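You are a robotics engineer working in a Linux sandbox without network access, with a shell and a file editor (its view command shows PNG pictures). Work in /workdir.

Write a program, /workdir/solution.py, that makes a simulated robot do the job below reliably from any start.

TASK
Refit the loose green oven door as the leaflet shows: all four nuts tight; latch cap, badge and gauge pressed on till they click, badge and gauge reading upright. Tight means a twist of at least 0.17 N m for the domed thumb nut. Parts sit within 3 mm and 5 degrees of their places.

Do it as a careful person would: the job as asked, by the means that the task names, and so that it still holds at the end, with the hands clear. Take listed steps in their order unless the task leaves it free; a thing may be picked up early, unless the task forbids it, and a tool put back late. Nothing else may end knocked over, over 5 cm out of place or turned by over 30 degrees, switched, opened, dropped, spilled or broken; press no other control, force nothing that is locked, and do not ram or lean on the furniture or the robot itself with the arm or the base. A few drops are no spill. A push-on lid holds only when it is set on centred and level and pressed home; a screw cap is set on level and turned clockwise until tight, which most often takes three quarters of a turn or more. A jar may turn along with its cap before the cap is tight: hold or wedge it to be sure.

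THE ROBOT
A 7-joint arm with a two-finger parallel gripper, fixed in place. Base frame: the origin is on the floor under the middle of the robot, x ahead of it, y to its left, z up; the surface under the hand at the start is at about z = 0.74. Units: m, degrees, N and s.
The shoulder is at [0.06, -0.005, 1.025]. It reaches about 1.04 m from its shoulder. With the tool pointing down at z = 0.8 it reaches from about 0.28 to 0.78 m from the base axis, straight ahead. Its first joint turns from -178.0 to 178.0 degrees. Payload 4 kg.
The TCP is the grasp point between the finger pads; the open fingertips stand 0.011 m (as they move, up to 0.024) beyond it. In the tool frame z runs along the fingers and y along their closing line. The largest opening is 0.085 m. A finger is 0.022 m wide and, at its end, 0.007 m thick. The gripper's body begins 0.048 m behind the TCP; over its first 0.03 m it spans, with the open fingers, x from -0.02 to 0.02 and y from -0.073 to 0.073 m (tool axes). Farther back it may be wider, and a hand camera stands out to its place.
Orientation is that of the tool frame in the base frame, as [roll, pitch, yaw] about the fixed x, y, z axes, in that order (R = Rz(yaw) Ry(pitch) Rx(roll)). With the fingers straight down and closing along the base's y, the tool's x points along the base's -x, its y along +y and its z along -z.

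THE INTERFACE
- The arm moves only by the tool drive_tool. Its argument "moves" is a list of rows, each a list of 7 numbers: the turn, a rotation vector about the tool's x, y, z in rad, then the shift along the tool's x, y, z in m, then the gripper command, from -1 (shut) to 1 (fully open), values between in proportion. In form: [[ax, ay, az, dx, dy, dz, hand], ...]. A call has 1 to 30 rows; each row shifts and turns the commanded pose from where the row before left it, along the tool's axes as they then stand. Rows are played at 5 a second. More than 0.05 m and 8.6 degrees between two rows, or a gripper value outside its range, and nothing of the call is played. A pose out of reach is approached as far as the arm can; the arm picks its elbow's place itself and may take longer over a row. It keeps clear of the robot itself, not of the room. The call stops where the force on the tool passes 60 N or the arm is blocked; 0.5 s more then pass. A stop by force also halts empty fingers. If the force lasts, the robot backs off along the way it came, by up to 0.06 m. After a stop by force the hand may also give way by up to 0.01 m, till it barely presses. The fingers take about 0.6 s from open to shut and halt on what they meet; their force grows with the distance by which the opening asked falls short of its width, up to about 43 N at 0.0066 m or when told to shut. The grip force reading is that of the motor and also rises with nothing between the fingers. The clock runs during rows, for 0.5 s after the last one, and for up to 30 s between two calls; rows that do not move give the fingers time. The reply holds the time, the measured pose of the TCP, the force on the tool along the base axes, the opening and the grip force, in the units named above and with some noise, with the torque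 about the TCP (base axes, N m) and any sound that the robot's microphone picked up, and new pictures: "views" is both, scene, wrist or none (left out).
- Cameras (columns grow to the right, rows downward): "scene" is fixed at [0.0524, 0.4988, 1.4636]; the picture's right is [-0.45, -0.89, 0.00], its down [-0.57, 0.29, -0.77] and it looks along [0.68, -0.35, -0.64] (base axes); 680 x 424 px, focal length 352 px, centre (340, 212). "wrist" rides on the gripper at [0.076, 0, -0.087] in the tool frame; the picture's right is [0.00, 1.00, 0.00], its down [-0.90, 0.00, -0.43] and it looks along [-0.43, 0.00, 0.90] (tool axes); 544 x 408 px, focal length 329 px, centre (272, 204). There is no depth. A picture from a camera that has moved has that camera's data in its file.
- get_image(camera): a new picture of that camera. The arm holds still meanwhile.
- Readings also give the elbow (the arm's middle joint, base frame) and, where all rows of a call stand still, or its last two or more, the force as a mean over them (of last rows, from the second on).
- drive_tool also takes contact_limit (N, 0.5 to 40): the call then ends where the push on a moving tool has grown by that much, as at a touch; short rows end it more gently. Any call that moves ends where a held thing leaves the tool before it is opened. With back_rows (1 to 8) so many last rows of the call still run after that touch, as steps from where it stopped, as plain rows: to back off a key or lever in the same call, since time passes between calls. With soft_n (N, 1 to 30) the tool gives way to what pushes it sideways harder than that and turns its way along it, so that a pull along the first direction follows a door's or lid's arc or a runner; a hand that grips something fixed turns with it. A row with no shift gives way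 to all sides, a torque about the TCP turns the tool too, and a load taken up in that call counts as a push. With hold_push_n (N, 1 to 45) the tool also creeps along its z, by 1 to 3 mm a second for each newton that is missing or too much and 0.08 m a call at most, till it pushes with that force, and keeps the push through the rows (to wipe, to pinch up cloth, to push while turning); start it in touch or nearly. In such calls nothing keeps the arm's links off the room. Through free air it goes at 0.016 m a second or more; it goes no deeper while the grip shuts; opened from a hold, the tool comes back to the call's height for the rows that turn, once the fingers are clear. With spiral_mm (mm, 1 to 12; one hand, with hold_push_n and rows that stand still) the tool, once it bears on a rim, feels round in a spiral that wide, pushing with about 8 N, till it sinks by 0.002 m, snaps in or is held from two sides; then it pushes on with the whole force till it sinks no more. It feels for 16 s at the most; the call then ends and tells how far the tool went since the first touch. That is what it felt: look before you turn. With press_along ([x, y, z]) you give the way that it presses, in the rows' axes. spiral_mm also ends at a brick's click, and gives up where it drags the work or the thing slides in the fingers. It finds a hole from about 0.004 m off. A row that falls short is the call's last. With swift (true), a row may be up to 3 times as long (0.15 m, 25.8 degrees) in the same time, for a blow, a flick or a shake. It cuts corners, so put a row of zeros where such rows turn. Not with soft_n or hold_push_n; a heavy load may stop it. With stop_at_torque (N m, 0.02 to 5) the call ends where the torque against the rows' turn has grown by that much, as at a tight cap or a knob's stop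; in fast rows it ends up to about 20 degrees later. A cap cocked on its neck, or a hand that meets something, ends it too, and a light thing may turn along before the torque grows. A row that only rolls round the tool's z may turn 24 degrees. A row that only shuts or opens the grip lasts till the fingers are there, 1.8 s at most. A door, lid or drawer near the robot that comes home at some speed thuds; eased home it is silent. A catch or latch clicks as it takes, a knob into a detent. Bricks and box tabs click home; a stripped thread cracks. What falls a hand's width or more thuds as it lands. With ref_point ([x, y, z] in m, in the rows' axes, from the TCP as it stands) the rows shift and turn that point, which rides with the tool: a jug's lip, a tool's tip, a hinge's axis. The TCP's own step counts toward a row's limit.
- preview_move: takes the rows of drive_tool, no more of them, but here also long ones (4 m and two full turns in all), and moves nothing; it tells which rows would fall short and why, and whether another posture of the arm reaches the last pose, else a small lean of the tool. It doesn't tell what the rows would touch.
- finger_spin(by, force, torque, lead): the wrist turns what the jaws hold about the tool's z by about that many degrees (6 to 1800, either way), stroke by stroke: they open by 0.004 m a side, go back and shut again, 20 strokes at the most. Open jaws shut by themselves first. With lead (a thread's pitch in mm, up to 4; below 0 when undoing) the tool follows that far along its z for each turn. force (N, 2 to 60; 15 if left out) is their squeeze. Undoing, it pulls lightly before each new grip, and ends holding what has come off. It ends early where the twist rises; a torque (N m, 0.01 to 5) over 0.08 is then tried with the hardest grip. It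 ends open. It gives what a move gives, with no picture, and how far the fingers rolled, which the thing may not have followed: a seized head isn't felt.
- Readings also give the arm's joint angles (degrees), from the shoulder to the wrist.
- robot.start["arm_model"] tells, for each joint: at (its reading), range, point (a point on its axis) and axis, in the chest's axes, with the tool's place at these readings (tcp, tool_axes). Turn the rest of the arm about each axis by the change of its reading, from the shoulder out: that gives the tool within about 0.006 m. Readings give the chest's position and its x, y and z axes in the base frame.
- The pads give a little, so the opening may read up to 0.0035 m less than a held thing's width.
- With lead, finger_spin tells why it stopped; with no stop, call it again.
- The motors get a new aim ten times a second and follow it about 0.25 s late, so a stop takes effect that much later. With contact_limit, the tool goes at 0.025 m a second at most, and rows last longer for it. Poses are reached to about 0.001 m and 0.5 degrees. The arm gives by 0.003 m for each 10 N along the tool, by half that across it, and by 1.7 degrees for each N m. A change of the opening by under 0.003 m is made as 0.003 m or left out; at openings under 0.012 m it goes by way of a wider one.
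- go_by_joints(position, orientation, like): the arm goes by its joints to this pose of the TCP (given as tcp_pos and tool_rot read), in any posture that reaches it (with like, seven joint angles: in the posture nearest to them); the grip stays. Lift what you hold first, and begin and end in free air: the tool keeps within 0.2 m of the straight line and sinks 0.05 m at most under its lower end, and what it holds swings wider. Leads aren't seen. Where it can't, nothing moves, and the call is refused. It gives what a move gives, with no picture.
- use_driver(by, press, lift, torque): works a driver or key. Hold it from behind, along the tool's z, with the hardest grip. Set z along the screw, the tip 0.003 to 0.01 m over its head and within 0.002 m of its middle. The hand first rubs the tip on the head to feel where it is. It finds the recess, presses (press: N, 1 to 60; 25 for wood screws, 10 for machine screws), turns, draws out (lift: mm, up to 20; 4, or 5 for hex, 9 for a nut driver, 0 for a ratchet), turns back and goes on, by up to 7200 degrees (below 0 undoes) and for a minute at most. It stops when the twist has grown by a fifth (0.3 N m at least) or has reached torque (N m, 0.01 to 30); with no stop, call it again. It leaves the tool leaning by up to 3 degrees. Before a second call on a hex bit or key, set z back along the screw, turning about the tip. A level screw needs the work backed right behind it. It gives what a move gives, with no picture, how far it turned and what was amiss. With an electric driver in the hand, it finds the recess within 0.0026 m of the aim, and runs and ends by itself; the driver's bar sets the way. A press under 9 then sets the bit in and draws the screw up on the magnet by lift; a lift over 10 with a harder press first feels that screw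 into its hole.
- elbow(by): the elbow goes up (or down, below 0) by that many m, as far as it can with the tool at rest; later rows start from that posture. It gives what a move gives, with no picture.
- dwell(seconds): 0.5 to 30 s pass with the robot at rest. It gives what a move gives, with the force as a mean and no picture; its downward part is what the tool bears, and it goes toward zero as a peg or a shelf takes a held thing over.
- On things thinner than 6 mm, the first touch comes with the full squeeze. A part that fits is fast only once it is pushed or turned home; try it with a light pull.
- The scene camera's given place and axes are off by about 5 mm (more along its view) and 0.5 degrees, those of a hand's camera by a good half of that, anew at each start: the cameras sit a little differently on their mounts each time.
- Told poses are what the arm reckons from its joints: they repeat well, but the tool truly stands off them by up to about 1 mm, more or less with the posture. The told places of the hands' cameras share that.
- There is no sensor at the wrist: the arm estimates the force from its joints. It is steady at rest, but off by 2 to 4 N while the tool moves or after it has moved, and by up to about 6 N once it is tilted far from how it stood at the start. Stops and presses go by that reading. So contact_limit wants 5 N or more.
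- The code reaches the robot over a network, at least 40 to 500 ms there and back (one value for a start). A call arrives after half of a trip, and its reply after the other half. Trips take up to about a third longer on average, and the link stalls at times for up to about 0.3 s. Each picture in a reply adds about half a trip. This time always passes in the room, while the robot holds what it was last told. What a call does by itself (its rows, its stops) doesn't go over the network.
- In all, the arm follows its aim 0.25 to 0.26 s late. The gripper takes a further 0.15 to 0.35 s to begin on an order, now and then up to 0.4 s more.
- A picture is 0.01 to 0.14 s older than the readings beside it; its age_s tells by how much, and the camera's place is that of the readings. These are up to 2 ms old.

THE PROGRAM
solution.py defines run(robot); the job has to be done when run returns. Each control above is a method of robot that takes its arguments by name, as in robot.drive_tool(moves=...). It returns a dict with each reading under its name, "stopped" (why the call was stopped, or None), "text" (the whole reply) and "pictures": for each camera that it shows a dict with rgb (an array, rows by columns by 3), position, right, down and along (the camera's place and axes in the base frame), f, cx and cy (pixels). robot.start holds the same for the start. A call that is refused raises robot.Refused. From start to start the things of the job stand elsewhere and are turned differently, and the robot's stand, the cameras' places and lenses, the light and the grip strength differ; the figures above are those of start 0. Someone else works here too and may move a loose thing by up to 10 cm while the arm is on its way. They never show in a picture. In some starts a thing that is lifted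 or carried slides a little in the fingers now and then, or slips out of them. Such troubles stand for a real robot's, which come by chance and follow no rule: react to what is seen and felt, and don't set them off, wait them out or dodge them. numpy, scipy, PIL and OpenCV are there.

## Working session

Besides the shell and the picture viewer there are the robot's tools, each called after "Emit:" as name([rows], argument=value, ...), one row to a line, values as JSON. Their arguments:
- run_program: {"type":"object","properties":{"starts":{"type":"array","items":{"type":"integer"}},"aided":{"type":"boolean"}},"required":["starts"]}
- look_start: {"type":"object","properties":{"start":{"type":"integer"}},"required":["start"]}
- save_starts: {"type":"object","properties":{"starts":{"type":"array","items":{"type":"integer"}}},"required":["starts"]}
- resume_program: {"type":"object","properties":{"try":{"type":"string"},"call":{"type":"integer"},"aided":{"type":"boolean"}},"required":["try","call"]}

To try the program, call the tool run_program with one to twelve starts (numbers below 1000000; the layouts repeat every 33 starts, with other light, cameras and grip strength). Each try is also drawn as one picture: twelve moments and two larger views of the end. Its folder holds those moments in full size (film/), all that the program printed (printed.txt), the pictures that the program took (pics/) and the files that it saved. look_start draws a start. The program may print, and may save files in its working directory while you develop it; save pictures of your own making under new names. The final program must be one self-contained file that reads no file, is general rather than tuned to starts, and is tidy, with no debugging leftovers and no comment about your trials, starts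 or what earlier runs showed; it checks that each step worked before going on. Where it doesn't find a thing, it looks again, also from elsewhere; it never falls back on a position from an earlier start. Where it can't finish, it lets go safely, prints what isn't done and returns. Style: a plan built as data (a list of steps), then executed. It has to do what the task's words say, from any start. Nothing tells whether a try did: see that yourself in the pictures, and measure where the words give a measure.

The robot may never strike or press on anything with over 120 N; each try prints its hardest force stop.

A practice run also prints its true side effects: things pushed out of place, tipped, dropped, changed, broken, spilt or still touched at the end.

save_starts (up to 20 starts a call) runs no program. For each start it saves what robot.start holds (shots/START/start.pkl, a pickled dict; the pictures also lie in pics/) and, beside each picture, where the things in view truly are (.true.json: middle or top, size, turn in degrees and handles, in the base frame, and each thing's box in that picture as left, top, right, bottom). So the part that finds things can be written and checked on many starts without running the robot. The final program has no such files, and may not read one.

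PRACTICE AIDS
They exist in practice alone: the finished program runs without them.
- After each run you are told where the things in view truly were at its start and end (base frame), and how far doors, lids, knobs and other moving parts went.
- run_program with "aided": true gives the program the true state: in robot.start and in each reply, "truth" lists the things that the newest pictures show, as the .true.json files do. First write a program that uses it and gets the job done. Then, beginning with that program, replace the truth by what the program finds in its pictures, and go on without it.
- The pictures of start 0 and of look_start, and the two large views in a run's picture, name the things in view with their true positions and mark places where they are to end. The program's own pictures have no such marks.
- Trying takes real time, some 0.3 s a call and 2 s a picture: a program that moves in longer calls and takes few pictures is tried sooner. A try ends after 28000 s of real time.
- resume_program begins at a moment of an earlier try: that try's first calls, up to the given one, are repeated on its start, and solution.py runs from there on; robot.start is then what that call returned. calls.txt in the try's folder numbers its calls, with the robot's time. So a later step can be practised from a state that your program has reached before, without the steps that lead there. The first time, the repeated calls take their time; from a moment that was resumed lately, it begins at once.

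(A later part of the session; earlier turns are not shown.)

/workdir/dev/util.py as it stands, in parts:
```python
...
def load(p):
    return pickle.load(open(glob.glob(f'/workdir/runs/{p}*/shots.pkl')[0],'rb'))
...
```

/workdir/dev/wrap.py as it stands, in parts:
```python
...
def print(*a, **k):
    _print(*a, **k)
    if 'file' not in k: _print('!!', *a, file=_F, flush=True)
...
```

Emit:
run_program(starts=[104,109,112,117,124,129,131,106,108,111,114,121], aided=true)

```text
start 104: the program ran to its end; ended at 848 s after 323 calls; force stops 2, the hardest at 61 N; side effects: none; picture: runs/013_start104/film.png
truly, at the start (base frame, m): hinge strap middle [0.71, 0.226, 0.751], turned 53.0 degrees; hinge strap middle [0.531, 0.126, 0.751], turned 49.0 degrees; handle pillar middle [0.213, 0.721, 0.753], turned -151.0 degrees; handle pillar middle [0.16, 0.719, 0.753], turned -128.0 degrees; handle bar middle [0.235, 0.552, 0.745], turned 55.0 degrees; latch bush middle [0.143, 0.429, 0.744], turned -102.0 degrees; latch bar middle [0.236, 0.643, 0.757], turned 52.0 degrees; domed thumb nut middle [0.647, 0.131, 0.749], turned 28.0 degrees; domed thumb nut middle [0.837, 0.248, 0.749], turned -165.0 degrees; domed thumb nut middle [0.587, 0.069, 0.749], turned 43.0 degrees; domed thumb nut middle [0.326, 0.222, 0.749], turned 64.0 degrees; latch cap middle [0.122, 0.568, 0.747], turned 165.0 degrees; name badge middle [0.284, 0.784, 0.745], turned 138.0 degrees; heat gauge middle [0.065, 0.467, 0.749], turned 47.0 degrees; loose oven door middle [0.428, 0.385, 0.78], turned -45.0 degrees
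truly, at the end (base frame, m): hinge strap middle [0.589, 0.33, 0.785], turned -46.0 degrees; hinge strap middle [0.483, 0.224, 0.785], turned -45.0 degrees; handle pillar middle [0.239, 0.692, 0.75], turned -137.0 degrees; handle pillar middle [0.323, 0.525, 0.787], turned -152.0 degrees; handle bar middle [0.235, 0.552, 0.745], turned 55.0 degrees; latch bar middle [0.281, 0.448, 0.799], turned -45.0 degrees; domed thumb nut middle [0.576, 0.343, 0.8], turned 102.0 degrees; domed thumb nut middle [0.47, 0.237, 0.8], turned -91.0 degrees; domed thumb nut middle [0.587, 0.071, 0.749], turned 45.0 degrees; domed thumb nut middle [0.326, 0.222, 0.749], turned 64.0 degrees; latch cap middle [0.318, 0.41, 0.798], turned 133.0 degrees; name badge middle [0.284, 0.784, 0.745], turned 138.0 degrees; heat gauge middle [0.065, 0.467, 0.749], turned 47.0 degrees; leaflet middle [0.575, 0.632, 0.873], turned -45.0 degrees; loose oven door middle [0.428, 0.386, 0.78], turned -45.0 degrees
nut on the lower strap: the arm was stopped on its way: stopped in row 2: the force on the tool passed its limit at 61 N (the readings are from after the stop); the commanded pose is now the measured one
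outer pillar: the arm was stopped on its way: stopped in row 5: the held thing left the tool; the commanded pose is now the measured one
inner pillar: the pillar is not to be found
inner pillar: the arm was stopped on its way: stopped in row 21: the force on the tool passed its limit at 60 N (the readings are from after the stop); the commanded pose is now the measured one
inner pillar: the arm was stopped on its way: stopped in row 7: the arm was blocked; the commanded pose is now the measured one
inner pillar: the arm was stopped on its way: stopped in row 7: the arm was blocked; the commanded pose is now the measured one
Stopped: the arm was stopped on its way: stopped in row 3: the held thing left the tool; the commanded pose is now the measured one
Not done: inner pillar, handle bar, outer nut on the handle, inner nut on the handle, heat gauge, name badge

start 109: the program ran to its end; ended at 745 s after 292 calls; force stops 0; side effects: none; picture: runs/013_start109/film.png
truly, at the start (base frame, m): hinge strap middle [0.472, -0.39, 0.751], turned 150.0 degrees; hinge strap middle [0.681, -0.399, 0.751], turned 65.0 degrees; handle pillar middle [0.375, 0.162, 0.753], turned -85.0 degrees; handle pillar middle [0.424, 0.206, 0.753], turned -140.0 degrees; handle bar middle [0.652, 0.284, 0.745], turned 79.0 degrees; latch bush middle [0.263, 0.141, 0.744], turned 1.0 degrees; latch bar middle [0.552, 0.258, 0.757], turned 25.0 degrees; domed thumb nut middle [0.256, -0.322, 0.749], turned -180.0 degrees; domed thumb nut middle [0.456, -0.304, 0.749], turned -95.0 degrees; domed thumb nut middle [0.23, -0.13, 0.749], turned 3.0 degrees; domed thumb nut middle [0.324, -0.411, 0.749], turned 7.0 degrees; latch cap middle [0.328, 0.264,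 0.747], turned 155.0 degrees; name badge middle [0.55, 0.179, 0.745], turned 177.0 degrees; heat gauge middle [0.558, 0.335, 0.749], turned -87.0 degrees; loose oven door middle [0.425, -0.08, 0.78], turned -90.0 degrees; leaflet middle [0.695, -0.091, 0.873], turned -91.0 degrees
truly, at the end (base frame, m): hinge strap middle [0.501, -0.234, 0.785], turned -90.0 degrees; hinge strap middle [0.35, -0.235, 0.785], turned -90.0 degrees; handle pillar middle [0.449, -0.009, 0.787], turned -161.0 degrees; handle pillar middle [0.45, 0.092, 0.787], turned -156.0 degrees; handle bar middle [0.45, 0.041, 0.805], turned -91.0 degrees; latch bush middle [0.365, 0.015, 0.778], turned -81.0 degrees; latch bar middle [0.365, 0.068, 0.799], turned -90.0 degrees; domed thumb nut middle [0.45, 0.091, 0.825], turned -71.0 degrees; domed thumb nut middle [0.45, -0.009, 0.825], turned 22.0 degrees; domed thumb nut middle [0.35, -0.216, 0.8], turned 61.0 degrees; domed thumb nut middle [0.5, -0.216, 0.8], turned 106.0 degrees; latch cap middle [0.365, 0.014, 0.798], turned 111.0 degrees; name badge middle [0.34, -0.106, 0.779], turned -90.0 degrees; heat gauge middle [0.495, -0.106, 0.783], turned -90.0 degrees; loose oven door middle [0.425, -0.081, 0.78], turned -90.0 degrees; leaflet middle [0.695, -0.091, 0.873], turned -91.0 degrees
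latch bar: the arm was stopped on its way: stopped in row 5: the held thing left the tool; the commanded pose is now the measured one
inner nut on the handle: the arm was stopped on its way: stopped in row 4: the held thing left the tool; the commanded pose is now the measured one
The door is refitted.

start 112: the program ran to its end; ended at 682 s after 287 calls; force stops 0; side effects: none; picture: runs/013_start112/film.png
truly, at the start (base frame, m): hinge strap middle [0.697, 0.274, 0.751], turned 37.0 degrees; hinge strap middle [0.79, 0.249, 0.751], turned 44.0 degrees; handle pillar middle [0.275, 0.73, 0.753], turned -158.0 degrees; handle pillar middle [0.136, 0.644, 0.753], turned 19.0 degrees; handle bar middle [0.279, 0.603, 0.745], turned 43.0 degrees; latch bush middle [0.173, 0.485, 0.744], turned 70.0 degrees; latch bar middle [0.201, 0.668, 0.757], turned -48.0 degrees; domed thumb nut middle [0.608, -0.004, 0.749], turned -175.0 degrees; domed thumb nut middle [0.511, 0.058, 0.749], turned -125.0 degrees; domed thumb nut middle [0.382, 0.181, 0.749], turned -4.0 degrees; domed thumb nut middle [0.639, 0.057, 0.749], turned 12.0 degrees; latch cap middle [0.169, 0.549, 0.747], turned -54.0 degrees; name badge middle [0.343, 0.767, 0.745], turned 169.0 degrees; heat gauge middle [0.05, 0.535, 0.749], turned -22.0 degrees
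truly, at the end (base frame, m): hinge strap middle [0.483, 0.224, 0.785], turned -45.0 degrees; hinge strap middle [0.59, 0.33, 0.785], turned -45.0 degrees; handle pillar middle [0.325, 0.525, 0.787], turned 178.0 degrees; handle pillar middle [0.396, 0.454, 0.787], turned -18.0 degrees; handle bar middle [0.36, 0.489, 0.805], turned -45.0 degrees; latch bush middle [0.319, 0.411, 0.778], turned 22.0 degrees; latch bar middle [0.281, 0.448, 0.799], turned -45.0 degrees; domed thumb nut middle [0.395, 0.454, 0.825], turned -51.0 degrees; domed thumb nut middle [0.471, 0.237, 0.8], turned -36.0 degrees; domed thumb nut middle [0.577, 0.343, 0.8], turned 50.0 degrees; domed thumb nut middle [0.325, 0.525, 0.825], turned 159.0 degrees; latch cap middle [0.319, 0.41, 0.798], turned -72.0 degrees; name badge middle [0.386, 0.308, 0.779], turned -45.0 degrees; heat gauge middle [0.496, 0.417, 0.783], turned -45.0 degrees; loose oven door middle [0.428, 0.386, 0.78], turned -45.0 degrees; leaflet middle [0.61, 0.578, 0.873], turned -46.0 degrees
lower hinge strap: it does not go onto its pins
The door is refitted.

start 117: the program ran to its end; ended at 640 s after 256 calls; force stops 0; side effects: none; picture: runs/013_start117/film.png
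truly, at the start (base frame, m): hinge strap middle [0.675, 0.224, 0.751], turned 38.0 degrees; hinge strap middle [0.848, 0.306, 0.751], turned 156.0 degrees; handle pillar middle [0.23, 0.448, 0.753], turned -96.0 degrees; handle pillar middle [0.172, 0.388, 0.753], turned -56.0 degrees; handle bar middle [0.312, 0.538, 0.745], turned -136.0 degrees; latch bush middle [0.177, 0.52, 0.744], turned 133.0 degrees; latch bar middle [0.361, 0.685, 0.757], turned 31.0 degrees; domed thumb nut middle [0.631, 0.099, 0.749], turned 120.0 degrees; domed thumb nut middle [0.774, 0.176, 0.749], turned -127.0 degrees; domed thumb nut middle [0.529, 0.017, 0.749], turned 154.0 degrees; domed thumb nut middle [0.664, 0.022, 0.749], turned 140.0 degrees; latch cap middle [0.109, 0.478, 0.747], turned -164.0 degrees; name badge middle [0.236, 0.658, 0.745], turned 123.0 degrees; heat gauge middle [0.142, 0.629, 0.749], turned -119.0 degrees; loose oven door middle [0.463, 0.35, 0.78], turned -45.0 degrees; model hotplate lid middle [0.7, -0.021, 0.746], turned -43.0 degrees
truly, at the end (base frame, m): hinge strap middle [0.519, 0.189, 0.785], turned -45.0 degrees; hinge strap middle [0.625, 0.295, 0.785], turned -45.0 degrees; handle pillar middle [0.431, 0.419, 0.787], turned -32.0 degrees; handle pillar middle [0.36, 0.49, 0.787], turned -72.0 degrees; handle bar middle [0.394, 0.453, 0.805], turned -45.0 degrees; latch bush middle [0.354, 0.375, 0.778], turned 110.0 degrees; latch bar middle [0.316, 0.412, 0.799], turned -45.0 degrees; domed thumb nut middle [0.506, 0.202, 0.8], turned -168.0 degrees; domed thumb nut middle [0.612, 0.308, 0.8], turned -56.0 degrees; domed thumb nut middle [0.359, 0.489, 0.825], turned -97.0 degrees; domed thumb nut middle [0.43, 0.419, 0.825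], turned -108.0 degrees; latch cap middle [0.354, 0.375, 0.799], turned 158.0 degrees; name badge middle [0.421, 0.272, 0.779], turned -45.0 degrees; heat gauge middle [0.531, 0.382, 0.783], turned -45.0 degrees; loose oven door middle [0.463, 0.35, 0.78], turned -45.0 degrees; leaflet middle [0.62, 0.561, 0.873], turned -46.0 degrees
nut on the upper strap: the arm was stopped on its way: stopped in row 4: the held thing left the tool; the commanded pose is now the measured one
outer nut on the handle: the arm was stopped on its way: stopped in row 4: the held thing left the tool; the commanded pose is now the measured one
The door is refitted.

start 124: the program ran to its end; ended at 579 s after 227 calls; force stops 0; side effects: none; picture: runs/013_start124/film.png
truly, at the start (base frame, m): hinge strap middle [0.654, 0.254, 0.751], turned 38.0 degrees; hinge strap middle [0.75, 0.246, 0.751], turned 35.0 degrees; handle pillar middle [0.166, 0.41, 0.753], turned 99.0 degrees; handle pillar middle [0.273, 0.294, 0.753], turned 62.0 degrees; handle bar middle [0.402, 0.693, 0.745], turned -141.0 degrees; latch bush middle [0.092, 0.462, 0.744], turned 71.0 degrees; latch bar middle [0.241, 0.625, 0.757], turned 58.0 degrees; domed thumb nut middle [0.37, 0.198, 0.749], turned -6.0 degrees; domed thumb nut middle [0.634, 0.093, 0.749], turned -3.0 degrees; domed thumb nut middle [0.617, 0.037, 0.749], turned -123.0 degrees; domed thumb nut middle [0.529, 0.081, 0.749], turned 163.0 degrees; latch cap middle [0.03, 0.553, 0.747], turned -112.0 degrees; name badge middle [0.326, 0.81, 0.745], turned -57.0 degrees; heat gauge middle [0.149, 0.619, 0.749], turned -48.0 degrees; loose oven door middle [0.428, 0.385, 0.78], turned -45.0 degrees
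truly, at the end (base frame, m): hinge strap middle [0.484, 0.224, 0.785], turned -45.0 degrees; hinge strap middle [0.59, 0.329, 0.785], turned -45.0 degrees; handle pillar middle [0.396, 0.454, 0.787], turned 107.0 degrees; handle pillar middle [0.325, 0.525, 0.787], turned 64.0 degrees; handle bar middle [0.359, 0.489, 0.805], turned -44.0 degrees; latch bush middle [0.318, 0.41, 0.778], turned 34.0 degrees; latch bar middle [0.281, 0.448, 0.799], turned -46.0 degrees; domed thumb nut middle [0.324, 0.525, 0.825], turned 73.0 degrees; domed thumb nut middle [0.577, 0.343, 0.8], turned 68.0 degrees; domed thumb nut middle [0.471, 0.237, 0.8], turned -19.0 degrees; domed thumb nut middle [0.395, 0.454, 0.825], turned -101.0 degrees; latch cap middle [0.319, 0.41, 0.798], turned -144.0 degrees; name badge middle [0.386, 0.308, 0.779], turned -45.0 degrees; heat gauge middle [0.495, 0.417, 0.783], turned -45.0 degrees; loose oven door middle [0.428, 0.385, 0.78], turned -45.0 degrees; leaflet middle [0.634, 0.547, 0.873], turned -44.0 degrees
The door is refitted.

start 129: the program ran to its end; ended at 519 s after 196 calls; force stops 2, the hardest at 60 N; side effects: none; picture: runs/013_start129/film.png
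truly, at the start (base frame, m): hinge strap middle [0.489, -0.281, 0.751], turned -8.0 degrees; hinge strap middle [0.491, -0.35, 0.751], turned -6.0 degrees; handle pillar middle [0.242, 0.289, 0.753], turned -8.0 degrees; handle pillar middle [0.637, 0.198, 0.753], turned -137.0 degrees; handle bar middle [0.496, 0.195, 0.745], turned 3.0 degrees; latch bush middle [0.286, 0.283, 0.744], turned -80.0 degrees; latch bar middle [0.502, 0.307, 0.757], turned -20.0 degrees; domed thumb nut middle [0.32, -0.345, 0.749], turned 74.0 degrees; domed thumb nut middle [0.391, -0.407, 0.749], turned -128.0 degrees; domed thumb nut middle [0.252, -0.114, 0.749], turned 131.0 degrees; domed thumb nut middle [0.322, -0.27, 0.749], turned 69.0 degrees; latch cap middle [0.696, 0.263, 0.747], turned -177.0 degrees; name badge middle [0.37, 0.246, 0.745], turned -116.0 degrees; heat gauge middle [0.439, 0.397, 0.749], turned 106.0 degrees; loose oven door middle [0.425, -0.03, 0.78], turned -90.0 degrees; leaflet middle [0.679, -0.074, 0.873], turned -90.0 degrees
truly, at the end (base frame, m): hinge strap middle [0.35, -0.183, 0.785], turned -90.0 degrees; hinge strap middle [0.5, -0.183, 0.785], turned -90.0 degrees; handle pillar middle [0.451, 0.142, 0.787], turned -49.0 degrees; handle pillar middle [0.45, 0.041, 0.787], turned 117.0 degrees; handle bar middle [0.496, 0.195, 0.745], turned 3.0 degrees; latch bar middle [0.365, 0.117, 0.799], turned -90.0 degrees; domed thumb nut middle [0.5, -0.165, 0.8], turned -177.0 degrees; domed thumb nut middle [0.391, -0.407, 0.749], turned -128.0 degrees; domed thumb nut middle [0.35, -0.165, 0.8], turned 173.0 degrees; domed thumb nut middle [0.322, -0.27, 0.749], turned 69.0 degrees; latch cap middle [0.365, 0.065, 0.798], turned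 135.0 degrees; name badge middle [0.37, 0.246, 0.745], turned -116.0 degrees; heat gauge middle [0.439, 0.397, 0.749], turned 106.0 degrees; leaflet middle [0.704, -0.067, 0.873], turned -90.0 degrees; loose oven door middle [0.425, -0.03, 0.78], turned -90.0 degrees; model wallpaper wall middle [0.566, -0.565, 0.843], turned -90.0 degrees
handle bar: the arm was stopped on its way: stopped in row 23: the force on the tool passed its limit at 60 N (the readings are from after the stop); the commanded pose is now the measured one
handle bar: the arm was stopped on its way: stopped in row 11: the arm was blocked (hand on something outside); the commanded pose is now the measured one
handle bar: the arm was stopped on its way: stopped in row 11: the force on the tool passed its limit at 60 N (the readings are from after the stop); the commanded pose is now the measured one
handle bar: the arm was stopped on its way: stopped in row 12: the arm was blocked (hand on something outside); the commanded pose is now the measured one
handle bar: the arm was stopped on its way: stopped in row 12: the arm was blocked (hand on something outside); the commanded pose is now the measured one
Stopped: gave up on the handle bar
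Not done: handle bar, outer nut on the handle, inner nut on the handle, heat gauge, name badge

start 131: the program ran to its end; ended at 377 s after 151 calls; force stops 5, the hardest at 74 N; side effects: od leaflet is still touched; picture: runs/013_start131/film.png
truly, at the start (base frame, m): hinge strap middle [0.554, 0.362, 0.751], turned 47.0 degrees; hinge strap middle [0.697, 0.435, 0.751], turned -8.0 degrees; handle pillar middle [0.242, 0.299, 0.753], turned 66.0 degrees; handle pillar middle [0.046, 0.617, 0.753], turned -75.0 degrees; handle bar middle [0.183, 0.698, 0.745], turned -152.0 degrees; latch bush middle [0.058, 0.674, 0.744], turned 84.0 degrees; latch bar middle [0.113, 0.475, 0.757], turned 136.0 degrees; domed thumb nut middle [0.284, 0.273, 0.749], turned 30.0 degrees; domed thumb nut middle [0.517, 0.227, 0.749], turned -59.0 degrees; domed thumb nut middle [0.354, 0.21, 0.749], turned 155.0 degrees; domed thumb nut middle [0.59, 0.314, 0.749], turned -145.0 degrees; latch cap middle [-0.02, 0.733, 0.747], turned -178.0 degrees; name badge middle [0.109, 0.813, 0.745], turned -4.0 degrees; heat gauge middle [-0.068, 0.617, 0.749], turned 80.0 degrees
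truly, at the end (base frame, m): hinge strap middle [0.377, 0.331, 0.785], turned -45.0 degrees; hinge strap middle [0.483, 0.437, 0.785], turned -45.0 degrees; handle pillar middle [0.242, 0.299, 0.753], turned 66.0 degrees; handle pillar middle [0.046, 0.617, 0.753], turned -75.0 degrees; handle bar middle [0.183, 0.698, 0.745], turned -152.0 degrees; latch bar middle [0.175, 0.554, 0.799], turned -45.0 degrees; domed thumb nut middle [0.364, 0.343, 0.8], turned 123.0 degrees; domed thumb nut middle [0.354, 0.21, 0.749], turned 155.0 degrees; domed thumb nut middle [0.47, 0.449, 0.8], turned -72.0 degrees; latch cap middle [0.351, 0.436, 0.781], turned 142.0 degrees; name badge middle [0.109, 0.813, 0.745], turned -4.0 degrees; heat gauge middle [-0.068, 0.617, 0.749], turned 80.0 degrees; leaflet middle [0.505, 0.702, 0.873], turned -45.0 degrees; loose oven door middle [0.322, 0.492, 0.78], turned -45.0 degrees
latch cap: the arm was stopped on its way: stopped in row 16: the force on the tool passed its limit at 67 N (the readings are from after the stop); the commanded pose is now the measured one
latch cap: the arm was stopped on its way: stopped in row 6: the force on the tool passed its limit at 68 N (the readings are from after the stop); the commanded pose is now the measured one
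latch cap: the arm was stopped on its way: stopped in row 6: the force on the tool passed its limit at 70 N (the readings are from after the stop); the commanded pose is now the measured one
latch cap: the arm was stopped on its way: stopped in row 6: the force on the tool passed its limit at 74 N (the readings are from after the stop); the commanded pose is now the measured one
latch cap: the arm was stopped on its way: stopped in row 6: the force on the tool passed its limit at 73 N (the readings are from after the stop); the commanded pose is now the measured one
Stopped: gave up on the latch cap
Not done: latch cap, outer pillar, inner pillar, handle bar, outer nut on the handle, inner nut on the handle, heat gauge, name badge

start 106: the program ran to its end; ended at 873 s after 271 calls; force stops 2, the hardest at 60 N; side effects: none; picture: runs/013_start106/film.png
truly, at the start (base frame, m): hinge strap middle [0.484, -0.267, 0.751], turned 3.0 degrees; hinge strap middle [0.448, -0.4, 0.751], turned 5.0 degrees; handle pillar middle [0.345, 0.266, 0.753], turned -15.0 degrees; handle pillar middle [0.285, 0.252, 0.753], turned 146.0 degrees; handle bar middle [0.398, 0.311, 0.745], turned -99.0 degrees; latch bush middle [0.276, 0.201, 0.744], turned 100.0 degrees; latch bar middle [0.498, 0.233, 0.757], turned 38.0 degrees; domed thumb nut middle [0.302, -0.272, 0.749], turned -153.0 degrees; domed thumb nut middle [0.343, -0.379, 0.749], turned -70.0 degrees; domed thumb nut middle [0.305, -0.323, 0.749], turned 150.0 degrees; domed thumb nut middle [0.593, -0.382, 0.749], turned 73.0 degrees; latch cap middle [0.254, -0.047, 0.747], turned 161.0 degrees; name badge middle [0.698, 0.305, 0.745], turned -20.0 degrees; heat gauge middle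 [0.245, 0.114, 0.749], turned -159.0 degrees
truly, at the end (base frame, m): hinge strap middle [0.5, -0.183, 0.785], turned -90.0 degrees; hinge strap middle [0.35, -0.183, 0.785], turned -90.0 degrees; handle pillar middle [0.345, 0.266, 0.753], turned -15.0 degrees; handle pillar middle [0.285, 0.252, 0.753], turned 146.0 degrees; handle bar middle [0.398, 0.311, 0.745], turned -99.0 degrees; latch bar middle [0.366, 0.118, 0.799], turned -90.0 degrees; domed thumb nut middle [0.302, -0.272, 0.749], turned -153.0 degrees; domed thumb nut middle [0.501, -0.165, 0.8], turned 38.0 degrees; domed thumb nut middle [0.351, -0.165, 0.8], turned -114.0 degrees; domed thumb nut middle [0.593, -0.382, 0.749], turned 73.0 degrees; latch cap middle [0.407, -0.09, 0.781], turned 141.0 degrees; name badge middle [0.698, 0.305, 0.745], turned -20.0 degrees; heat gauge middle [0.245, 0.114, 0.749], turned -159.0 degrees; leaflet middle [0.704, 0.01, 0.873], turned -90.0 degrees; loose oven door middle [0.425, -0.03, 0.78], turned -90.0 degrees
latch cap: the latch cap is not to be found
latch cap: the arm falls short of a pose
latch cap: the arm was stopped on its way: stopped in row 17: the force on the tool passed its limit at 60 N (the readings are from after the stop); the commanded pose is now the measured one
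latch cap: the arm falls short of a pose
latch cap: the arm was stopped on its way: stopped in row 17: the force on the tool passed its limit at 60 N (the readings are from after the stop); the commanded pose is now the measured one
Stopped: gave up on the latch cap
Not done: latch cap, outer pillar, inner pillar, handle bar, outer nut on the handle, inner nut on the handle, heat gauge, name badge

start 108: the program ran to its end; ended at 561 s after 231 calls; force stops 0; side effects: none; picture: runs/013_start108/film.png
truly, at the start (base frame, m): hinge strap middle [0.679, 0.226, 0.751], turned 52.0 degrees; hinge strap middle [0.754, 0.15, 0.751], turned 115.0 degrees; handle pillar middle [0.235, 0.5, 0.753], turned -12.0 degrees; handle pillar middle [0.327, 0.823, 0.753], turned -94.0 degrees; handle bar middle [0.423, 0.625, 0.745], turned 45.0 degrees; latch bush middle [0.259, 0.7, 0.744], turned -30.0 degrees; latch bar middle [0.231, 0.591, 0.757], turned 21.0 degrees; domed thumb nut middle [0.603, 0.106, 0.749], turned 131.0 degrees; domed thumb nut middle [0.444, 0.123, 0.749], turned 161.0 degrees; domed thumb nut middle [0.713, 0.09, 0.749], turned 165.0 degrees; domed thumb nut middle [0.536, 0.067, 0.749], turned -6.0 degrees; latch cap middle [0.23, 0.319, 0.747], turned 16.0 degrees; name badge middle [0.107, 0.501, 0.745], turned 46.0 degrees; heat gauge middle [0.046, 0.541, 0.749], turned 96.0 degrees; loose oven door middle [0.463, 0.35, 0.78], turned -45.0 degrees
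truly, at the end (base frame, m): hinge strap middle [0.519, 0.188, 0.785], turned -45.0 degrees; hinge strap middle [0.625, 0.295, 0.785], turned -45.0 degrees; handle pillar middle [0.359, 0.489, 0.787], turned -47.0 degrees; handle pillar middle [0.431, 0.418, 0.787], turned -114.0 degrees; handle bar middle [0.395, 0.453, 0.805], turned -45.0 degrees; latch bush middle [0.354, 0.375, 0.778], turned -52.0 degrees; latch bar middle [0.317, 0.412, 0.799], turned -45.0 degrees; domed thumb nut middle [0.43, 0.419, 0.825], turned -108.0 degrees; domed thumb nut middle [0.506, 0.202, 0.8], turned -168.0 degrees; domed thumb nut middle [0.612, 0.308, 0.8], turned -126.0 degrees; domed thumb nut middle [0.359, 0.489, 0.825], turned 120.0 degrees; latch cap middle [0.354, 0.375, 0.798], turned 9.0 degrees; name badge middle [0.421, 0.272, 0.779], turned -45.0 degrees; heat gauge middle [0.531, 0.382, 0.783], turned -45.0 degrees; loose oven door middle [0.464, 0.35, 0.78], turned -45.0 degrees; leaflet middle [0.655, 0.522, 0.873], turned -44.0 degrees
The door is refitted.

start 111: the program ran to its end; ended at 658 s after 235 calls; force stops 0; side effects: none; picture: runs/013_start111/film.png
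truly, at the start (base frame, m): hinge strap middle [0.51, -0.313, 0.751], turned 5.0 degrees; hinge strap middle [0.698, -0.382, 0.751], turned 18.0 degrees; handle pillar middle [0.755, 0.305, 0.753], turned 52.0 degrees; handle pillar middle [0.391, 0.198, 0.753], turned 33.0 degrees; handle bar middle [0.674, 0.194, 0.745], turned 12.0 degrees; latch bush middle [0.41, 0.146, 0.744], turned 56.0 degrees; latch bar middle [0.526, 0.273, 0.757], turned -41.0 degrees; domed thumb nut middle [0.378, -0.312, 0.749], turned -109.0 degrees; domed thumb nut middle [0.579, -0.415, 0.749], turned 114.0 degrees; domed thumb nut middle [0.309, -0.275, 0.749], turned -82.0 degrees; domed thumb nut middle [0.315, -0.379, 0.749], turned 115.0 degrees; latch cap middle [0.307, -0.065, 0.747], turned -37.0 degrees; name badge middle [0.38, 0.344, 0.745], turned -168.0 degrees; heat gauge middle [0.298, 0.112, 0.749], turned 165.0 degrees; loose oven door middle [0.475, -0.08, 0.78], turned -90.0 degrees; leaflet middle [0.749, -0.073, 0.873], turned -90.0 degrees
truly, at the end (base frame, m): hinge strap middle [0.401, -0.233, 0.785], turned -90.0 degrees; hinge strap middle [0.549, -0.233, 0.785], turned -92.0 degrees; handle pillar middle [0.5, 0.092, 0.787], turned 59.0 degrees; handle pillar middle [0.501, -0.008, 0.787], turned 1.0 degrees; handle bar middle [0.5, 0.041, 0.805], turned -91.0 degrees; latch bar middle [0.416, 0.068, 0.799], turned -90.0 degrees; domed thumb nut middle [0.375, -0.2, 0.788], turned 128.0 degrees; domed thumb nut middle [0.5, -0.008, 0.825], turned -147.0 degrees; domed thumb nut middle [0.55, -0.215, 0.8], turned -70.0 degrees; domed thumb nut middle [0.5, 0.092, 0.825], turned -108.0 degrees; latch cap middle [0.415, 0.015, 0.798], turned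 -35.0 degrees; name badge middle [0.39, -0.105, 0.779], turned -90.0 degrees; heat gauge middle [0.545, -0.105, 0.783], turned -90.0 degrees; loose oven door middle [0.475, -0.08, 0.78], turned -90.0 degrees; leaflet middle [0.749, -0.073, 0.873], turned -90.0 degrees
The door is refitted.

start 114: the program ran to its end; ended at 703 s after 248 calls; force stops 2, the hardest at 77 N; side effects: none; picture: runs/013_start114/film.png
truly, at the start (base frame, m): hinge strap middle [0.395, -0.315, 0.751], turned 3.0 degrees; hinge strap middle [0.487, -0.404, 0.751], turned 7.0 degrees; handle pillar middle [0.243, -0.088, 0.753], turned 84.0 degrees; handle pillar middle [0.487, 0.319, 0.753], turned -31.0 degrees; handle bar middle [0.501, 0.17, 0.745], turned -1.0 degrees; latch bush middle [0.256, 0.103, 0.744], turned 92.0 degrees; latch bar middle [0.561, 0.236, 0.757], turned 15.0 degrees; domed thumb nut middle [0.525, -0.335, 0.749], turned -42.0 degrees; domed thumb nut middle [0.24, -0.316, 0.749], turned -104.0 degrees; domed thumb nut middle [0.359, -0.422, 0.749], turned 97.0 degrees; domed thumb nut middle [0.39, -0.464, 0.749], turned -176.0 degrees; latch cap middle [0.239, -0.041, 0.747], turned 124.0 degrees; name badge middle [0.278, 0.178, 0.745], turned -160.0 degrees; heat gauge middle [0.338, 0.321, 0.749], turned 168.0 degrees
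truly, at the end (base frame, m): hinge strap middle [0.35, -0.233, 0.785], turned -90.0 degrees; hinge strap middle [0.5, -0.233, 0.785], turned -90.0 degrees; handle pillar middle [0.243, -0.088, 0.753], turned 84.0 degrees; handle pillar middle [0.487, 0.319, 0.753], turned -31.0 degrees; handle bar middle [0.501, 0.17, 0.745], turned -1.0 degrees; latch bar middle [0.365, 0.068, 0.799], turned -90.0 degrees; domed thumb nut middle [0.5, -0.215, 0.8], turned 70.0 degrees; domed thumb nut middle [0.24, -0.316, 0.749], turned -104.0 degrees; domed thumb nut middle [0.359, -0.422, 0.749], turned 97.0 degrees; domed thumb nut middle [0.35, -0.215, 0.8], turned -84.0 degrees; latch cap middle [0.407, -0.14, 0.781], turned 144.0 degrees; name badge middle [0.278, 0.178, 0.745], turned -160.0 degrees; heat gauge middle [0.338, 0.321, 0.749], turned 168.0 degrees; leaflet middle [0.704, -0.052, 0.873], turned -90.0 degrees; loose oven door middle [0.425, -0.08, 0.78], turned -90.0 degrees
latch cap: the latch cap is not to be found
latch cap: the latch cap is not to be found
latch cap: the arm was stopped on its way: stopped in row 2: the force on the tool passed its limit at 77 N (the readings are from after the stop); the commanded pose is now the measured one
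latch cap: the arm was stopped on its way: stopped in row 2: the force on the tool passed its limit at 71 N (the readings are from after the stop); the commanded pose is now the measured one
Stopped: the arm was stopped on its way: stopped in row 3: the held thing left the tool; the commanded pose is now the measured one
Not done: latch cap, outer pillar, inner pillar, handle bar, outer nut on the handle, inner nut on the handle, heat gauge, name badge

start 121: the program ran to its end; ended at 616 s after 228 calls; force stops 0; side effects: none; picture: runs/013_start121/film.png
truly, at the start (base frame, m): hinge strap middle [0.604, -0.235, 0.751], turned 0.0 degrees; hinge strap middle [0.586, -0.295, 0.751], turned 177.0 degrees; handle pillar middle [0.259, 0.148, 0.753], turned 157.0 degrees; handle pillar middle [0.314, 0.38, 0.753], turned -148.0 degrees; handle bar middle [0.473, 0.275, 0.745], turned -2.0 degrees; latch bush middle [0.438, 0.451, 0.744], turned -106.0 degrees; latch bar middle [0.541, 0.365, 0.757], turned -128.0 degrees; domed thumb nut middle [0.258, -0.03, 0.749], turned -15.0 degrees; domed thumb nut middle [0.393, -0.256, 0.749], turned -156.0 degrees; domed thumb nut middle [0.496, -0.245, 0.749], turned 175.0 degrees; domed thumb nut middle [0.321, -0.35, 0.749], turned -136.0 degrees; latch cap middle [0.673, 0.402, 0.747], turned 147.0 degrees; name badge middle [0.307, 0.285, 0.745], turned -131.0 degrees; heat gauge middle [0.438, 0.375, 0.749], turned 169.0 degrees; loose oven door middle [0.425, 0.02, 0.78], turned -90.0 degrees
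truly, at the end (base frame, m): hinge strap middle [0.351, -0.133, 0.785], turned -90.0 degrees; hinge strap middle [0.501, -0.134, 0.785], turned -90.0 degrees; handle pillar middle [0.259, 0.148, 0.753], turned 157.0 degrees; handle bar middle [0.473, 0.275, 0.745], turned -2.0 degrees; latch bar middle [0.366, 0.168, 0.799], turned -90.0 degrees; domed thumb nut middle [0.258, -0.03, 0.749], turned -15.0 degrees; domed thumb nut middle [0.501, -0.115, 0.8], turned -62.0 degrees; domed thumb nut middle [0.351, -0.115, 0.8], turned -69.0 degrees; domed thumb nut middle [0.321, -0.35, 0.749], turned -136.0 degrees; latch cap middle [0.406, -0.04, 0.781], turned 107.0 degrees; name badge middle [0.307, 0.285, 0.745], turned -131.0 degrees; heat gauge middle [0.438, 0.375, 0.749], turned 169.0 degrees; model wallpaper wall middle [0.584, -0.521, 0.843], turned -103.0 degrees; model tile panel middle [0.542, -0.507, 0.81], turned -103.0 degrees; slotted panel stand middle [0.559, -0.513, 0.752], turned -103.0 degrees; model range middle [0.445, -0.535, 0.778], turned -90.0 degrees
latch cap: the latch cap is not to be found
latch cap: the arm falls short of a pose
latch cap: the arm falls short of a pose
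latch cap: the arm falls short of a pose
latch cap: the arm was stopped on its way: stopped in row 2: the arm was blocked (hand on something outside); the commanded pose is now the measured one
Stopped: gave up on the latch cap
Not done: latch cap, outer pillar, inner pillar, handle bar, outer nut on the handle, inner nut on the handle, heat gauge, name badge
```

```bash
cd /workdir; cat > dev/show.sh <<'E'
#!/bin/bash
# show.sh RUN from to
sed -e "s/{.contact_limit.: \([0-9]*\)}/CL\1/; s/stopped in row \([0-9]*\): the force on the tool changed.*/TOUCH/; s/{'views': 'wrist'}/V/; s/; the commanded pose is now the measured one//; s/(the readings are from after the stop)//; s/'hold_push_n'/P/; s/{'by': 1800.*1.0}//; s/\[//g; s/\]//g; s/'//g; s/, / /g" /workdir/runs/$1/log.txt | awk -v a=$2 -v b=$3 '/^  #/{n=substr($1,2)+0} n>=a&&n<=b' | awk '/fit recognise/{if(!r)printf "     rec"; r=1; printf " %s",$3; next} {if(r)print ""; r=0; print}' | cut -c1-${4:-170}
E
chmod +x dev/show.sh; for s in 131 106 114 121; do grep -n "^== 6" -A1 runs/013_start$s/log.txt | cut -c1-60; done; grep real runs/013_start*/log.txt | grep -v == ; dev/show.sh 013_start131 112 151
```

```text
173:== 6 latch cap real 856
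174-  #111 290s ['grasp'] 12{'views': 'wrist'} uvz [-412.3, 
144:== 6 latch cap real 925
145-  #88 288s ['grasp'] 17{'views': 'wrist'} uvz [18.6, -16
151:== 6 latch cap real 820
152-  #93 255s ['grasp'] 11{'views': 'wrist'} uvz [-38.0, -1
151:== 6 latch cap real 784
152-  #93 253s ['grasp'] 16{'views': 'wrist'} uvz [-381.6, 2
runs/013_start104/log.txt:real 2132
runs/013_start106/log.txt:real 2149
runs/013_start108/log.txt:real 2063
runs/013_start109/log.txt:real 3029
runs/013_start111/log.txt:real 2426
runs/013_start112/log.txt:real 2483
runs/013_start114/log.txt:real 1812
runs/013_start117/log.txt:real 2237
runs/013_start121/log.txt:real 1628
runs/013_start124/log.txt:real 2105
runs/013_start129/log.txt:real 1512
runs/013_start131/log.txt:real 1087
  #112 292s grasp 5V uvz -412.1 -70.3 68.1 F 0 0 1 w 85.1 J 93 66 -13 40 15 64 -12  
     rec 0.46
  #113 294s grasp 4 uvz -412.2 -70.4 68.3 F 0 0 1 w 40.5 J 93 66 -13 40 15 64 -12  
  #114 297s grasp 8CL10 uvz -412.0 -70.7 28.2 F 0 -1 0 w 40.5 J 93 69 -13 42 15 60 -13  
  #115 298s grasp 1V uvz -412.0 -70.7 28.3 F 0 -1 0 w 22.1 J 93 69 -13 42 15 60 -13  
  #116 302s put_down 16 uvz 59.5 -19.1 73.5 F 0 -1 1 w 22.1 J 53 39 -6 100 9 32 -14  
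  #117 304s put_down 5CL6 uvz 60.4 -19.0 61.9 F -2 -1 3 w 22.1 J 53 40 -5 100 9 30 -14  
  #118 305s let_go 1 uvz 60.2 -19.0 59.8 F -1 -1 0 w 34.7 J 53 40 -5 100 9 30 -14  
  #119 306s let_go 3 uvz 60.7 -18.8 100.3 F -1 -1 -2 w 34.7 J 52 36 -6 98 9 36 -14  
  #120 308s grasp 7V uvz 59.6 -18.4 160.7 F 0 0 0 w 84.9 J 50 37 -11 82 8 61 -2  
     rec 0.15
  #121 311s search_near 13V uvz 69.4 -10.0 231.2 F -1 -1 -1 w 84.9 J 68 29 9 83 10 62 -68  
  #122 315s search_near 13V uvz 56.9 -6.2 232.3 F -2 -2 0 w 84.9 J 49 26 -11 90 7 51 -6  
  #123 318s search_near 13V uvz 47.9 -14.2 231.5 F -1 0 0 w 84.9 J 31 33 -32 82 6 61 56  
  #124 319s tour 1 uvz 47.9 -14.2 231.6 F -1 0 0 w 84.9 J 31 33 -32 82 6 61 56  
  #125 322s tour 10V uvz 0.3 -83.6 311.9 F 1 -1 0 w 84.9 J 58 13 -14 94 13 58 -32  
  #126 324s tour 9V uvz -283.1 141.5 248.4 F -2 -2 -1 w 84.9 J 73 61 -22 25 19 70 2  
  #127 326s tour 6V uvz -319.8 29.0 261.2 F -1 0 0 w 84.9 J 75 58 -29 28 17 81 27  
  #128 328s tour 5V uvz -268.8 -110.4 251.0 F 0 -1 0 w 84.9 J 63 42 -40 68 13 66 45  
  #129 330s tour 6V uvz -92.5 -39.2 152.6 F -1 0 0 w 84.9 J 42 46 -40 81 16 57 62  
  #130 332s tour 9V uvz -56.6 -114.8 163.6 F -1 0 0 w 84.9 J 57 24 -18 109 9 33 0  
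  #131 335s tour 9V uvz 67.3 13.2 153.4 F -1 -1 -1 w 84.9 J 66 34 8 91 8 44 -46  
  #132 337s tour 10V uvz 92.0 -99.8 153.8 F -1 -1 0 w 84.9 J 83 33 29 97 -1 58 -108  
  #133 339s tour 6V uvz 268.6 -110.5 252.4 F -2 0 0 w 84.9 J 68 23 34 95 6 66 -90  
  #134 341s tour 5V uvz 320.4 29.8 261.7 F -2 -1 -1 w 84.9 J 51 34 25 72 2 66 -58  
  #135 343s tour 5V uvz 299.0 168.4 252.0 F -1 -1 0 w 84.9 J 42 49 13 43 -1 72 -30  
  #136 357s grasp 17V uvz 34.9 262.1 151.0 F -2 -4 2 w 85.6 J 63 52 11 72 10 12 -24 stopped in row 16: the force on the tool passed its limit at 67 N  {stops so far: 1 th
!! latch cap: the arm was stopped on its way: stopped in row 16: the force on the tool passed its limit at 67 N 
  #137 358s let_go 1 uvz 35.1 261.6 151.1 F -2 -2 1 w 85.1 J 63 52 11 72 10 12 -23  {stops so far: 1 the hardest at 67 N}
  #138 359s let_go 3 uvz 35.9 261.8 189.6 F 0 -2 0 w 84.9 J 62 49 10 70 10 18 -22  {stops so far: 1 the hardest at 67 N}
  #139 361s grasp 7V uvz 35.4 293.2 188.6 F -4 -4 2 w 86.0 J 61 52 9 65 9 17 -21 stopped in row 6: the force on the tool passed its limit at 68 N  {stops so far: 2 the ha
!! latch cap: the arm was stopped on its way: stopped in row 6: the force on the tool passed its limit at 68 N 
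  #140 362s let_go 1 uvz 35.5 292.8 188.8 F -3 -2 1 w 85.6 J 61 52 9 65 9 17 -21  {stops so far: 2 the hardest at 68 N}
  #141 364s let_go 3 uvz 35.5 293.5 227.2 F 0 -2 0 w 85.1 J 60 50 7 62 9 22 -20  {stops so far: 2 the hardest at 68 N}
  #142 366s grasp 8V uvz 36.2 299.9 197.2 F -3 -4 3 w 86.0 J 61 52 9 65 9 15 -21 stopped in row 6: the force on the tool passed its limit at 70 N  {stops so far: 3 the ha
!! latch cap: the arm was stopped on its way: stopped in row 6: the force on the tool passed its limit at 70 N 
  #143 367s let_go 1 uvz 36.1 299.4 197.4 F -1 -2 2 w 85.6 J 61 52 9 65 9 16 -21  {stops so far: 3 the hardest at 70 N}
  #144 368s let_go 3 uvz 36.0 299.3 237.6 F -2 -1 0 w 85.1 J 60 50 7 62 9 21 -20  {stops so far: 3 the hardest at 70 N}
  #145 370s grasp 8V uvz 37.3 303.7 202.0 F -3 -4 2 w 85.6 J 62 52 10 65 9 14 -22 stopped in row 6: the force on the tool passed its limit at 74 N  {stops so far: 4 the h
!! latch cap: the arm was stopped on its way: stopped in row 6: the force on the tool passed its limit at 74 N 
  #146 371s let_go 1 uvz 37.6 303.6 202.1 F -2 -3 2 w 85.1 J 61 52 10 65 9 14 -22  {stops so far: 4 the hardest at 74 N}
  #147 372s let_go 3 uvz 37.7 303.9 242.4 F -2 -2 0 w 85.1 J 61 50 9 62 9 20 -20  {stops so far: 4 the hardest at 74 N}
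  #148 375s grasp 8V uvz 36.5 304.9 203.6 F -3 -5 1 w 85.6 J 62 52 10 64 9 16 -21 stopped in row 6: the force on the tool passed its limit at 73 N  {stops so far: 5 the h
!! latch cap: the arm was stopped on its way: stopped in row 6: the force on the tool passed its limit at 73 N 
  #149 375s let_go 1 uvz 37.1 303.8 203.5 F -1 -2 1 w 85.1 J 61 52 10 64 9 16 -21  {stops so far: 5 the hardest at 74 N}
  #150 377s let_go 3 uvz 37.1 304.2 245.0 F -1 -2 0 w 85.1 J 61 50 9 61 9 21 -20  {stops so far: 5 the hardest at 74 N}
!! Stopped: gave up on the latch cap
  #151 377s withdraw 1 uvz 37.2 304.1 244.3 F 0 -1 0 w 85.1 J 61 50 9 61 9 21 -20  {stops so far: 5 the hardest at 74 N}
!! Not done: latch cap outer pillar inner pillar handle bar outer nut on the handle inner nut on the handle heat gauge name badge
real 1087
```

```bash
cd /workdir; grep -n '!!' -B3 runs/013_start104/log.txt | grep -o '#[0-9]* ' | tr '\n' ' '; echo; grep -n '!!' -B1 runs/013_start129/log.txt | grep -o '#[0-9]* ' | tr '\n' ' '; echo;  dev/show.sh 013_start104 56 66; echo ....; dev/show.sh 013_start129 160 180
```

```text
#53  #54  #120  #121  #122  #242  #243  #244  #311  #312  #313  #315  #316  #317  #318  #319  #320  #321  #322  #323  
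#175  #178  #183  #186  #191  #195  #196  
  #56 158s let_go 3 uvz 388.7 193.6 141.4 F 0 1 0 w 85.3 J 21 68 8 23 -3 67 -4  {stops so far: 1 the hardest at 61 N}
  #57 160s grasp 6V uvz 384.5 190.3 128.3 F 0 1 0 w 85.3 J 19 69 6 24 -5 67 -2  {stops so far: 1 the hardest at 61 N}
     rec 0.33 0.33 0.33 0.33 0.33 0.33
  #58 161s grasp 5V uvz 385.4 190.5 68.6 F -1 0 0 w 85.3 J 19 71 5 30 -5 59 -2  {stops so far: 1 the hardest at 61 N}
     rec 0.36 0.36 0.36 0.36 0.36 0.36
  #59 164s grasp 4 uvz 385.0 190.3 68.2 F -1 1 -1 w 41.5 J 19 72 5 29 -4 60 -2  {stops so far: 1 the hardest at 61 N}
  #60 166s grasp 8CL10 uvz 385.4 190.4 28.2 F 0 1 0 w 41.5 J 19 74 5 31 -4 56 -2  {stops so far: 1 the hardest at 61 N}
  #61 167s grasp 1V uvz 385.0 190.1 27.9 F 0 0 -1 w 23.6 J 19 74 5 31 -4 56 -2  {stops so far: 1 the hardest at 61 N}
  #62 171s put_down 14 uvz 59.2 -21.4 72.4 F -1 1 0 w 23.6 J 43 35 4 113 1 12 -7  {stops so far: 1 the hardest at 61 N}
  #63 173s put_down 5CL6 uvz 59.5 -20.3 61.8 F -2 1 4 w 23.6 J 43 36 3 113 1 11 -7  {stops so far: 1 the hardest at 61 N}
  #64 174s let_go 1 uvz 59.5 -20.5 59.7 F 0 1 1 w 36.9 J 43 37 3 113 1 10 -7  {stops so far: 1 the hardest at 61 N}
  #65 175s let_go 3 uvz 59.4 -21.0 99.7 F -1 1 0 w 36.9 J 43 32 4 112 1 17 -7  {stops so far: 1 the hardest at 61 N}
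  #66 177s grasp 8V uvz 59.8 -17.2 160.0 F -1 1 0 w 85.3 J 39 36 -1 84 1 60 4  {stops so far: 1 the hardest at 61 N}
     rec 0.26 0.26 0.25 0.26 0.26 0.26
....
  #160 434s search_near 19V uvz -216.7 83.0 231.5 F 2 0 0 w 85.2 J 52 26 32 93 -2 58 -58  
  #161 437s search_near 13V uvz -229.2 84.4 231.7 F 1 2 0 w 85.2 J 33 20 12 99 -6 48 6  
  #162 441s search_near 13V uvz -236.7 74.2 231.8 F 0 -1 2 w 85.2 J 13 24 -5 92 -13 59 73  
  #163 443s tour 1 uvz -236.8 74.2 231.8 F 0 0 1 w 85.2 J 13 24 -5 92 -13 59 73  
  #164 446s tour 12V uvz -0.2 -83.7 311.3 F 1 1 0 w 85.2 J 4 -16 9 122 1 57 5  
  #165 449s tour 10V uvz -300.0 168.9 251.7 F 0 0 0 w 85.2 J 19 30 -8 79 -1 54 14  
  #166 451s tour 5V uvz -319.9 29.7 261.6 F 0 0 1 w 85.2 J 13 19 -21 96 -6 52 41  
  #167 453s tour 5V uvz -268.4 -109.9 251.8 F 1 1 2 w 85.2 J 1 6 -30 116 -17 54 76  
  #168 455s tour 6V uvz -92.0 -38.5 153.2 F -1 0 1 w 85.2 J -17 19 -17 120 -14 45 107  
  #169 457s tour 9V uvz -56.1 -110.1 163.3 F 1 1 0 w 85.2 J -14 0 -7 140 -19 32 57  
  #170 460s tour 9V uvz 67.0 13.9 153.6 F -2 1 1 w 85.2 J -3 15 10 125 1 26 -14  
  #171 463s tour 10V uvz 92.3 -98.9 153.4 F 0 -1 1 w 85.2 J 22 12 37 131 12 38 -93  
  #172 465s tour 6V uvz 268.8 -110.3 252.1 F 1 0 1 w 85.2 J 0 10 44 112 10 51 -60  
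  #173 467s tour 5V uvz 319.6 30.0 261.1 F 0 1 1 w 85.2 J -13 23 32 92 -4 52 -27  
  #174 469s tour 5V uvz 298.4 168.7 251.1 F 0 1 0 w 85.2 J -20 34 18 74 -10 56 -1  
  #175 483s grasp 25V uvz 185.6 216.0 141.4 F -5 0 3 w 85.7 J -50 63 -25 55 -23 77 111 stopped in row 23: the force on the tool passed its limit at 60 N  {stops so far: 1
!! handle bar: the arm was stopped on its way: stopped in row 23: the force on the tool passed its limit at 60 N 
  #176 484s let_go 1 uvz 185.6 216.0 141.5 F -6 1 3 w 85.7 J -50 63 -25 55 -23 77 111  {stops so far: 1 the hardest at 60 N}
  #177 485s let_go 3 uvz 185.2 216.9 180.5 F 1 1 0 w 85.2 J -49 60 -25 52 -23 81 108  {stops so far: 1 the hardest at 60 N}
  #178 489s grasp 12V uvz 190.0 232.0 158.9 F -9 1 12 w 85.7 J -46 66 -24 43 -21 86 104 stopped in row 11: the arm was blocked (hand on something outside) {stops so far: 
!! handle bar: the arm was stopped on its way: stopped in row 11: the arm was blocked (hand on something outside)
  #179 491s ease_off 6 uvz 191.6 231.4 160.4 F -4 0 6 w 85.7 J -46 67 -24 39 -20 90 104  {stops so far: 2 the hardest at 60 N}
  #180 492s let_go 1 uvz 191.6 231.4 160.4 F -4 0 6 w 85.7 J -46 67 -24 39 -20 90 104  {stops so far: 2 the hardest at 60 N}
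```

```bash
cd /workdir; python - <<'E'
import pickle,glob,re
import numpy as np
for s in (104,109,117,111,112):
    L=pickle.load(open(f'/workdir/runs/013_start{s}/log.pkl','rb'))
    for i,e in enumerate(L):
        st=e['reply'].get('stopped') or ''
        if 'left the tool' in st: print(s,i,e['where'],e['step'],e['reply'].get('heard'),e['reply']['tcp_pos'],e['reply']['grip_width'], L[i-1]['reply']['tcp_pos'])
E
```

```text
104 122 ['put_down'] 7 None [0.2167, 0.714, 0.8678] 0.0 [0.2125, 0.7207, 0.7741]
104 322 ['let_go'] 8 None [0.4709, 0.7551, 0.9536] 0.0853 [0.4693, 0.7542, 0.9195]
109 122 ['set_on'] 5 thud [0.5188, 0.268, 0.8601] 0.0 [0.5867, 0.2754, 0.7657]
109 235 ['set_on'] 11 None [0.4311, -0.3967, 0.859] 0.0 [0.4312, -0.3971, 0.7657]
117 54 ['set_on'] 2 None [0.6596, 0.0428, 0.8361] 0.0 [0.663, 0.0215, 0.7656]
117 181 ['set_on'] 10 None [0.5215, 0.0377, 0.8606] 0.0 [0.528, 0.016, 0.7666]
```

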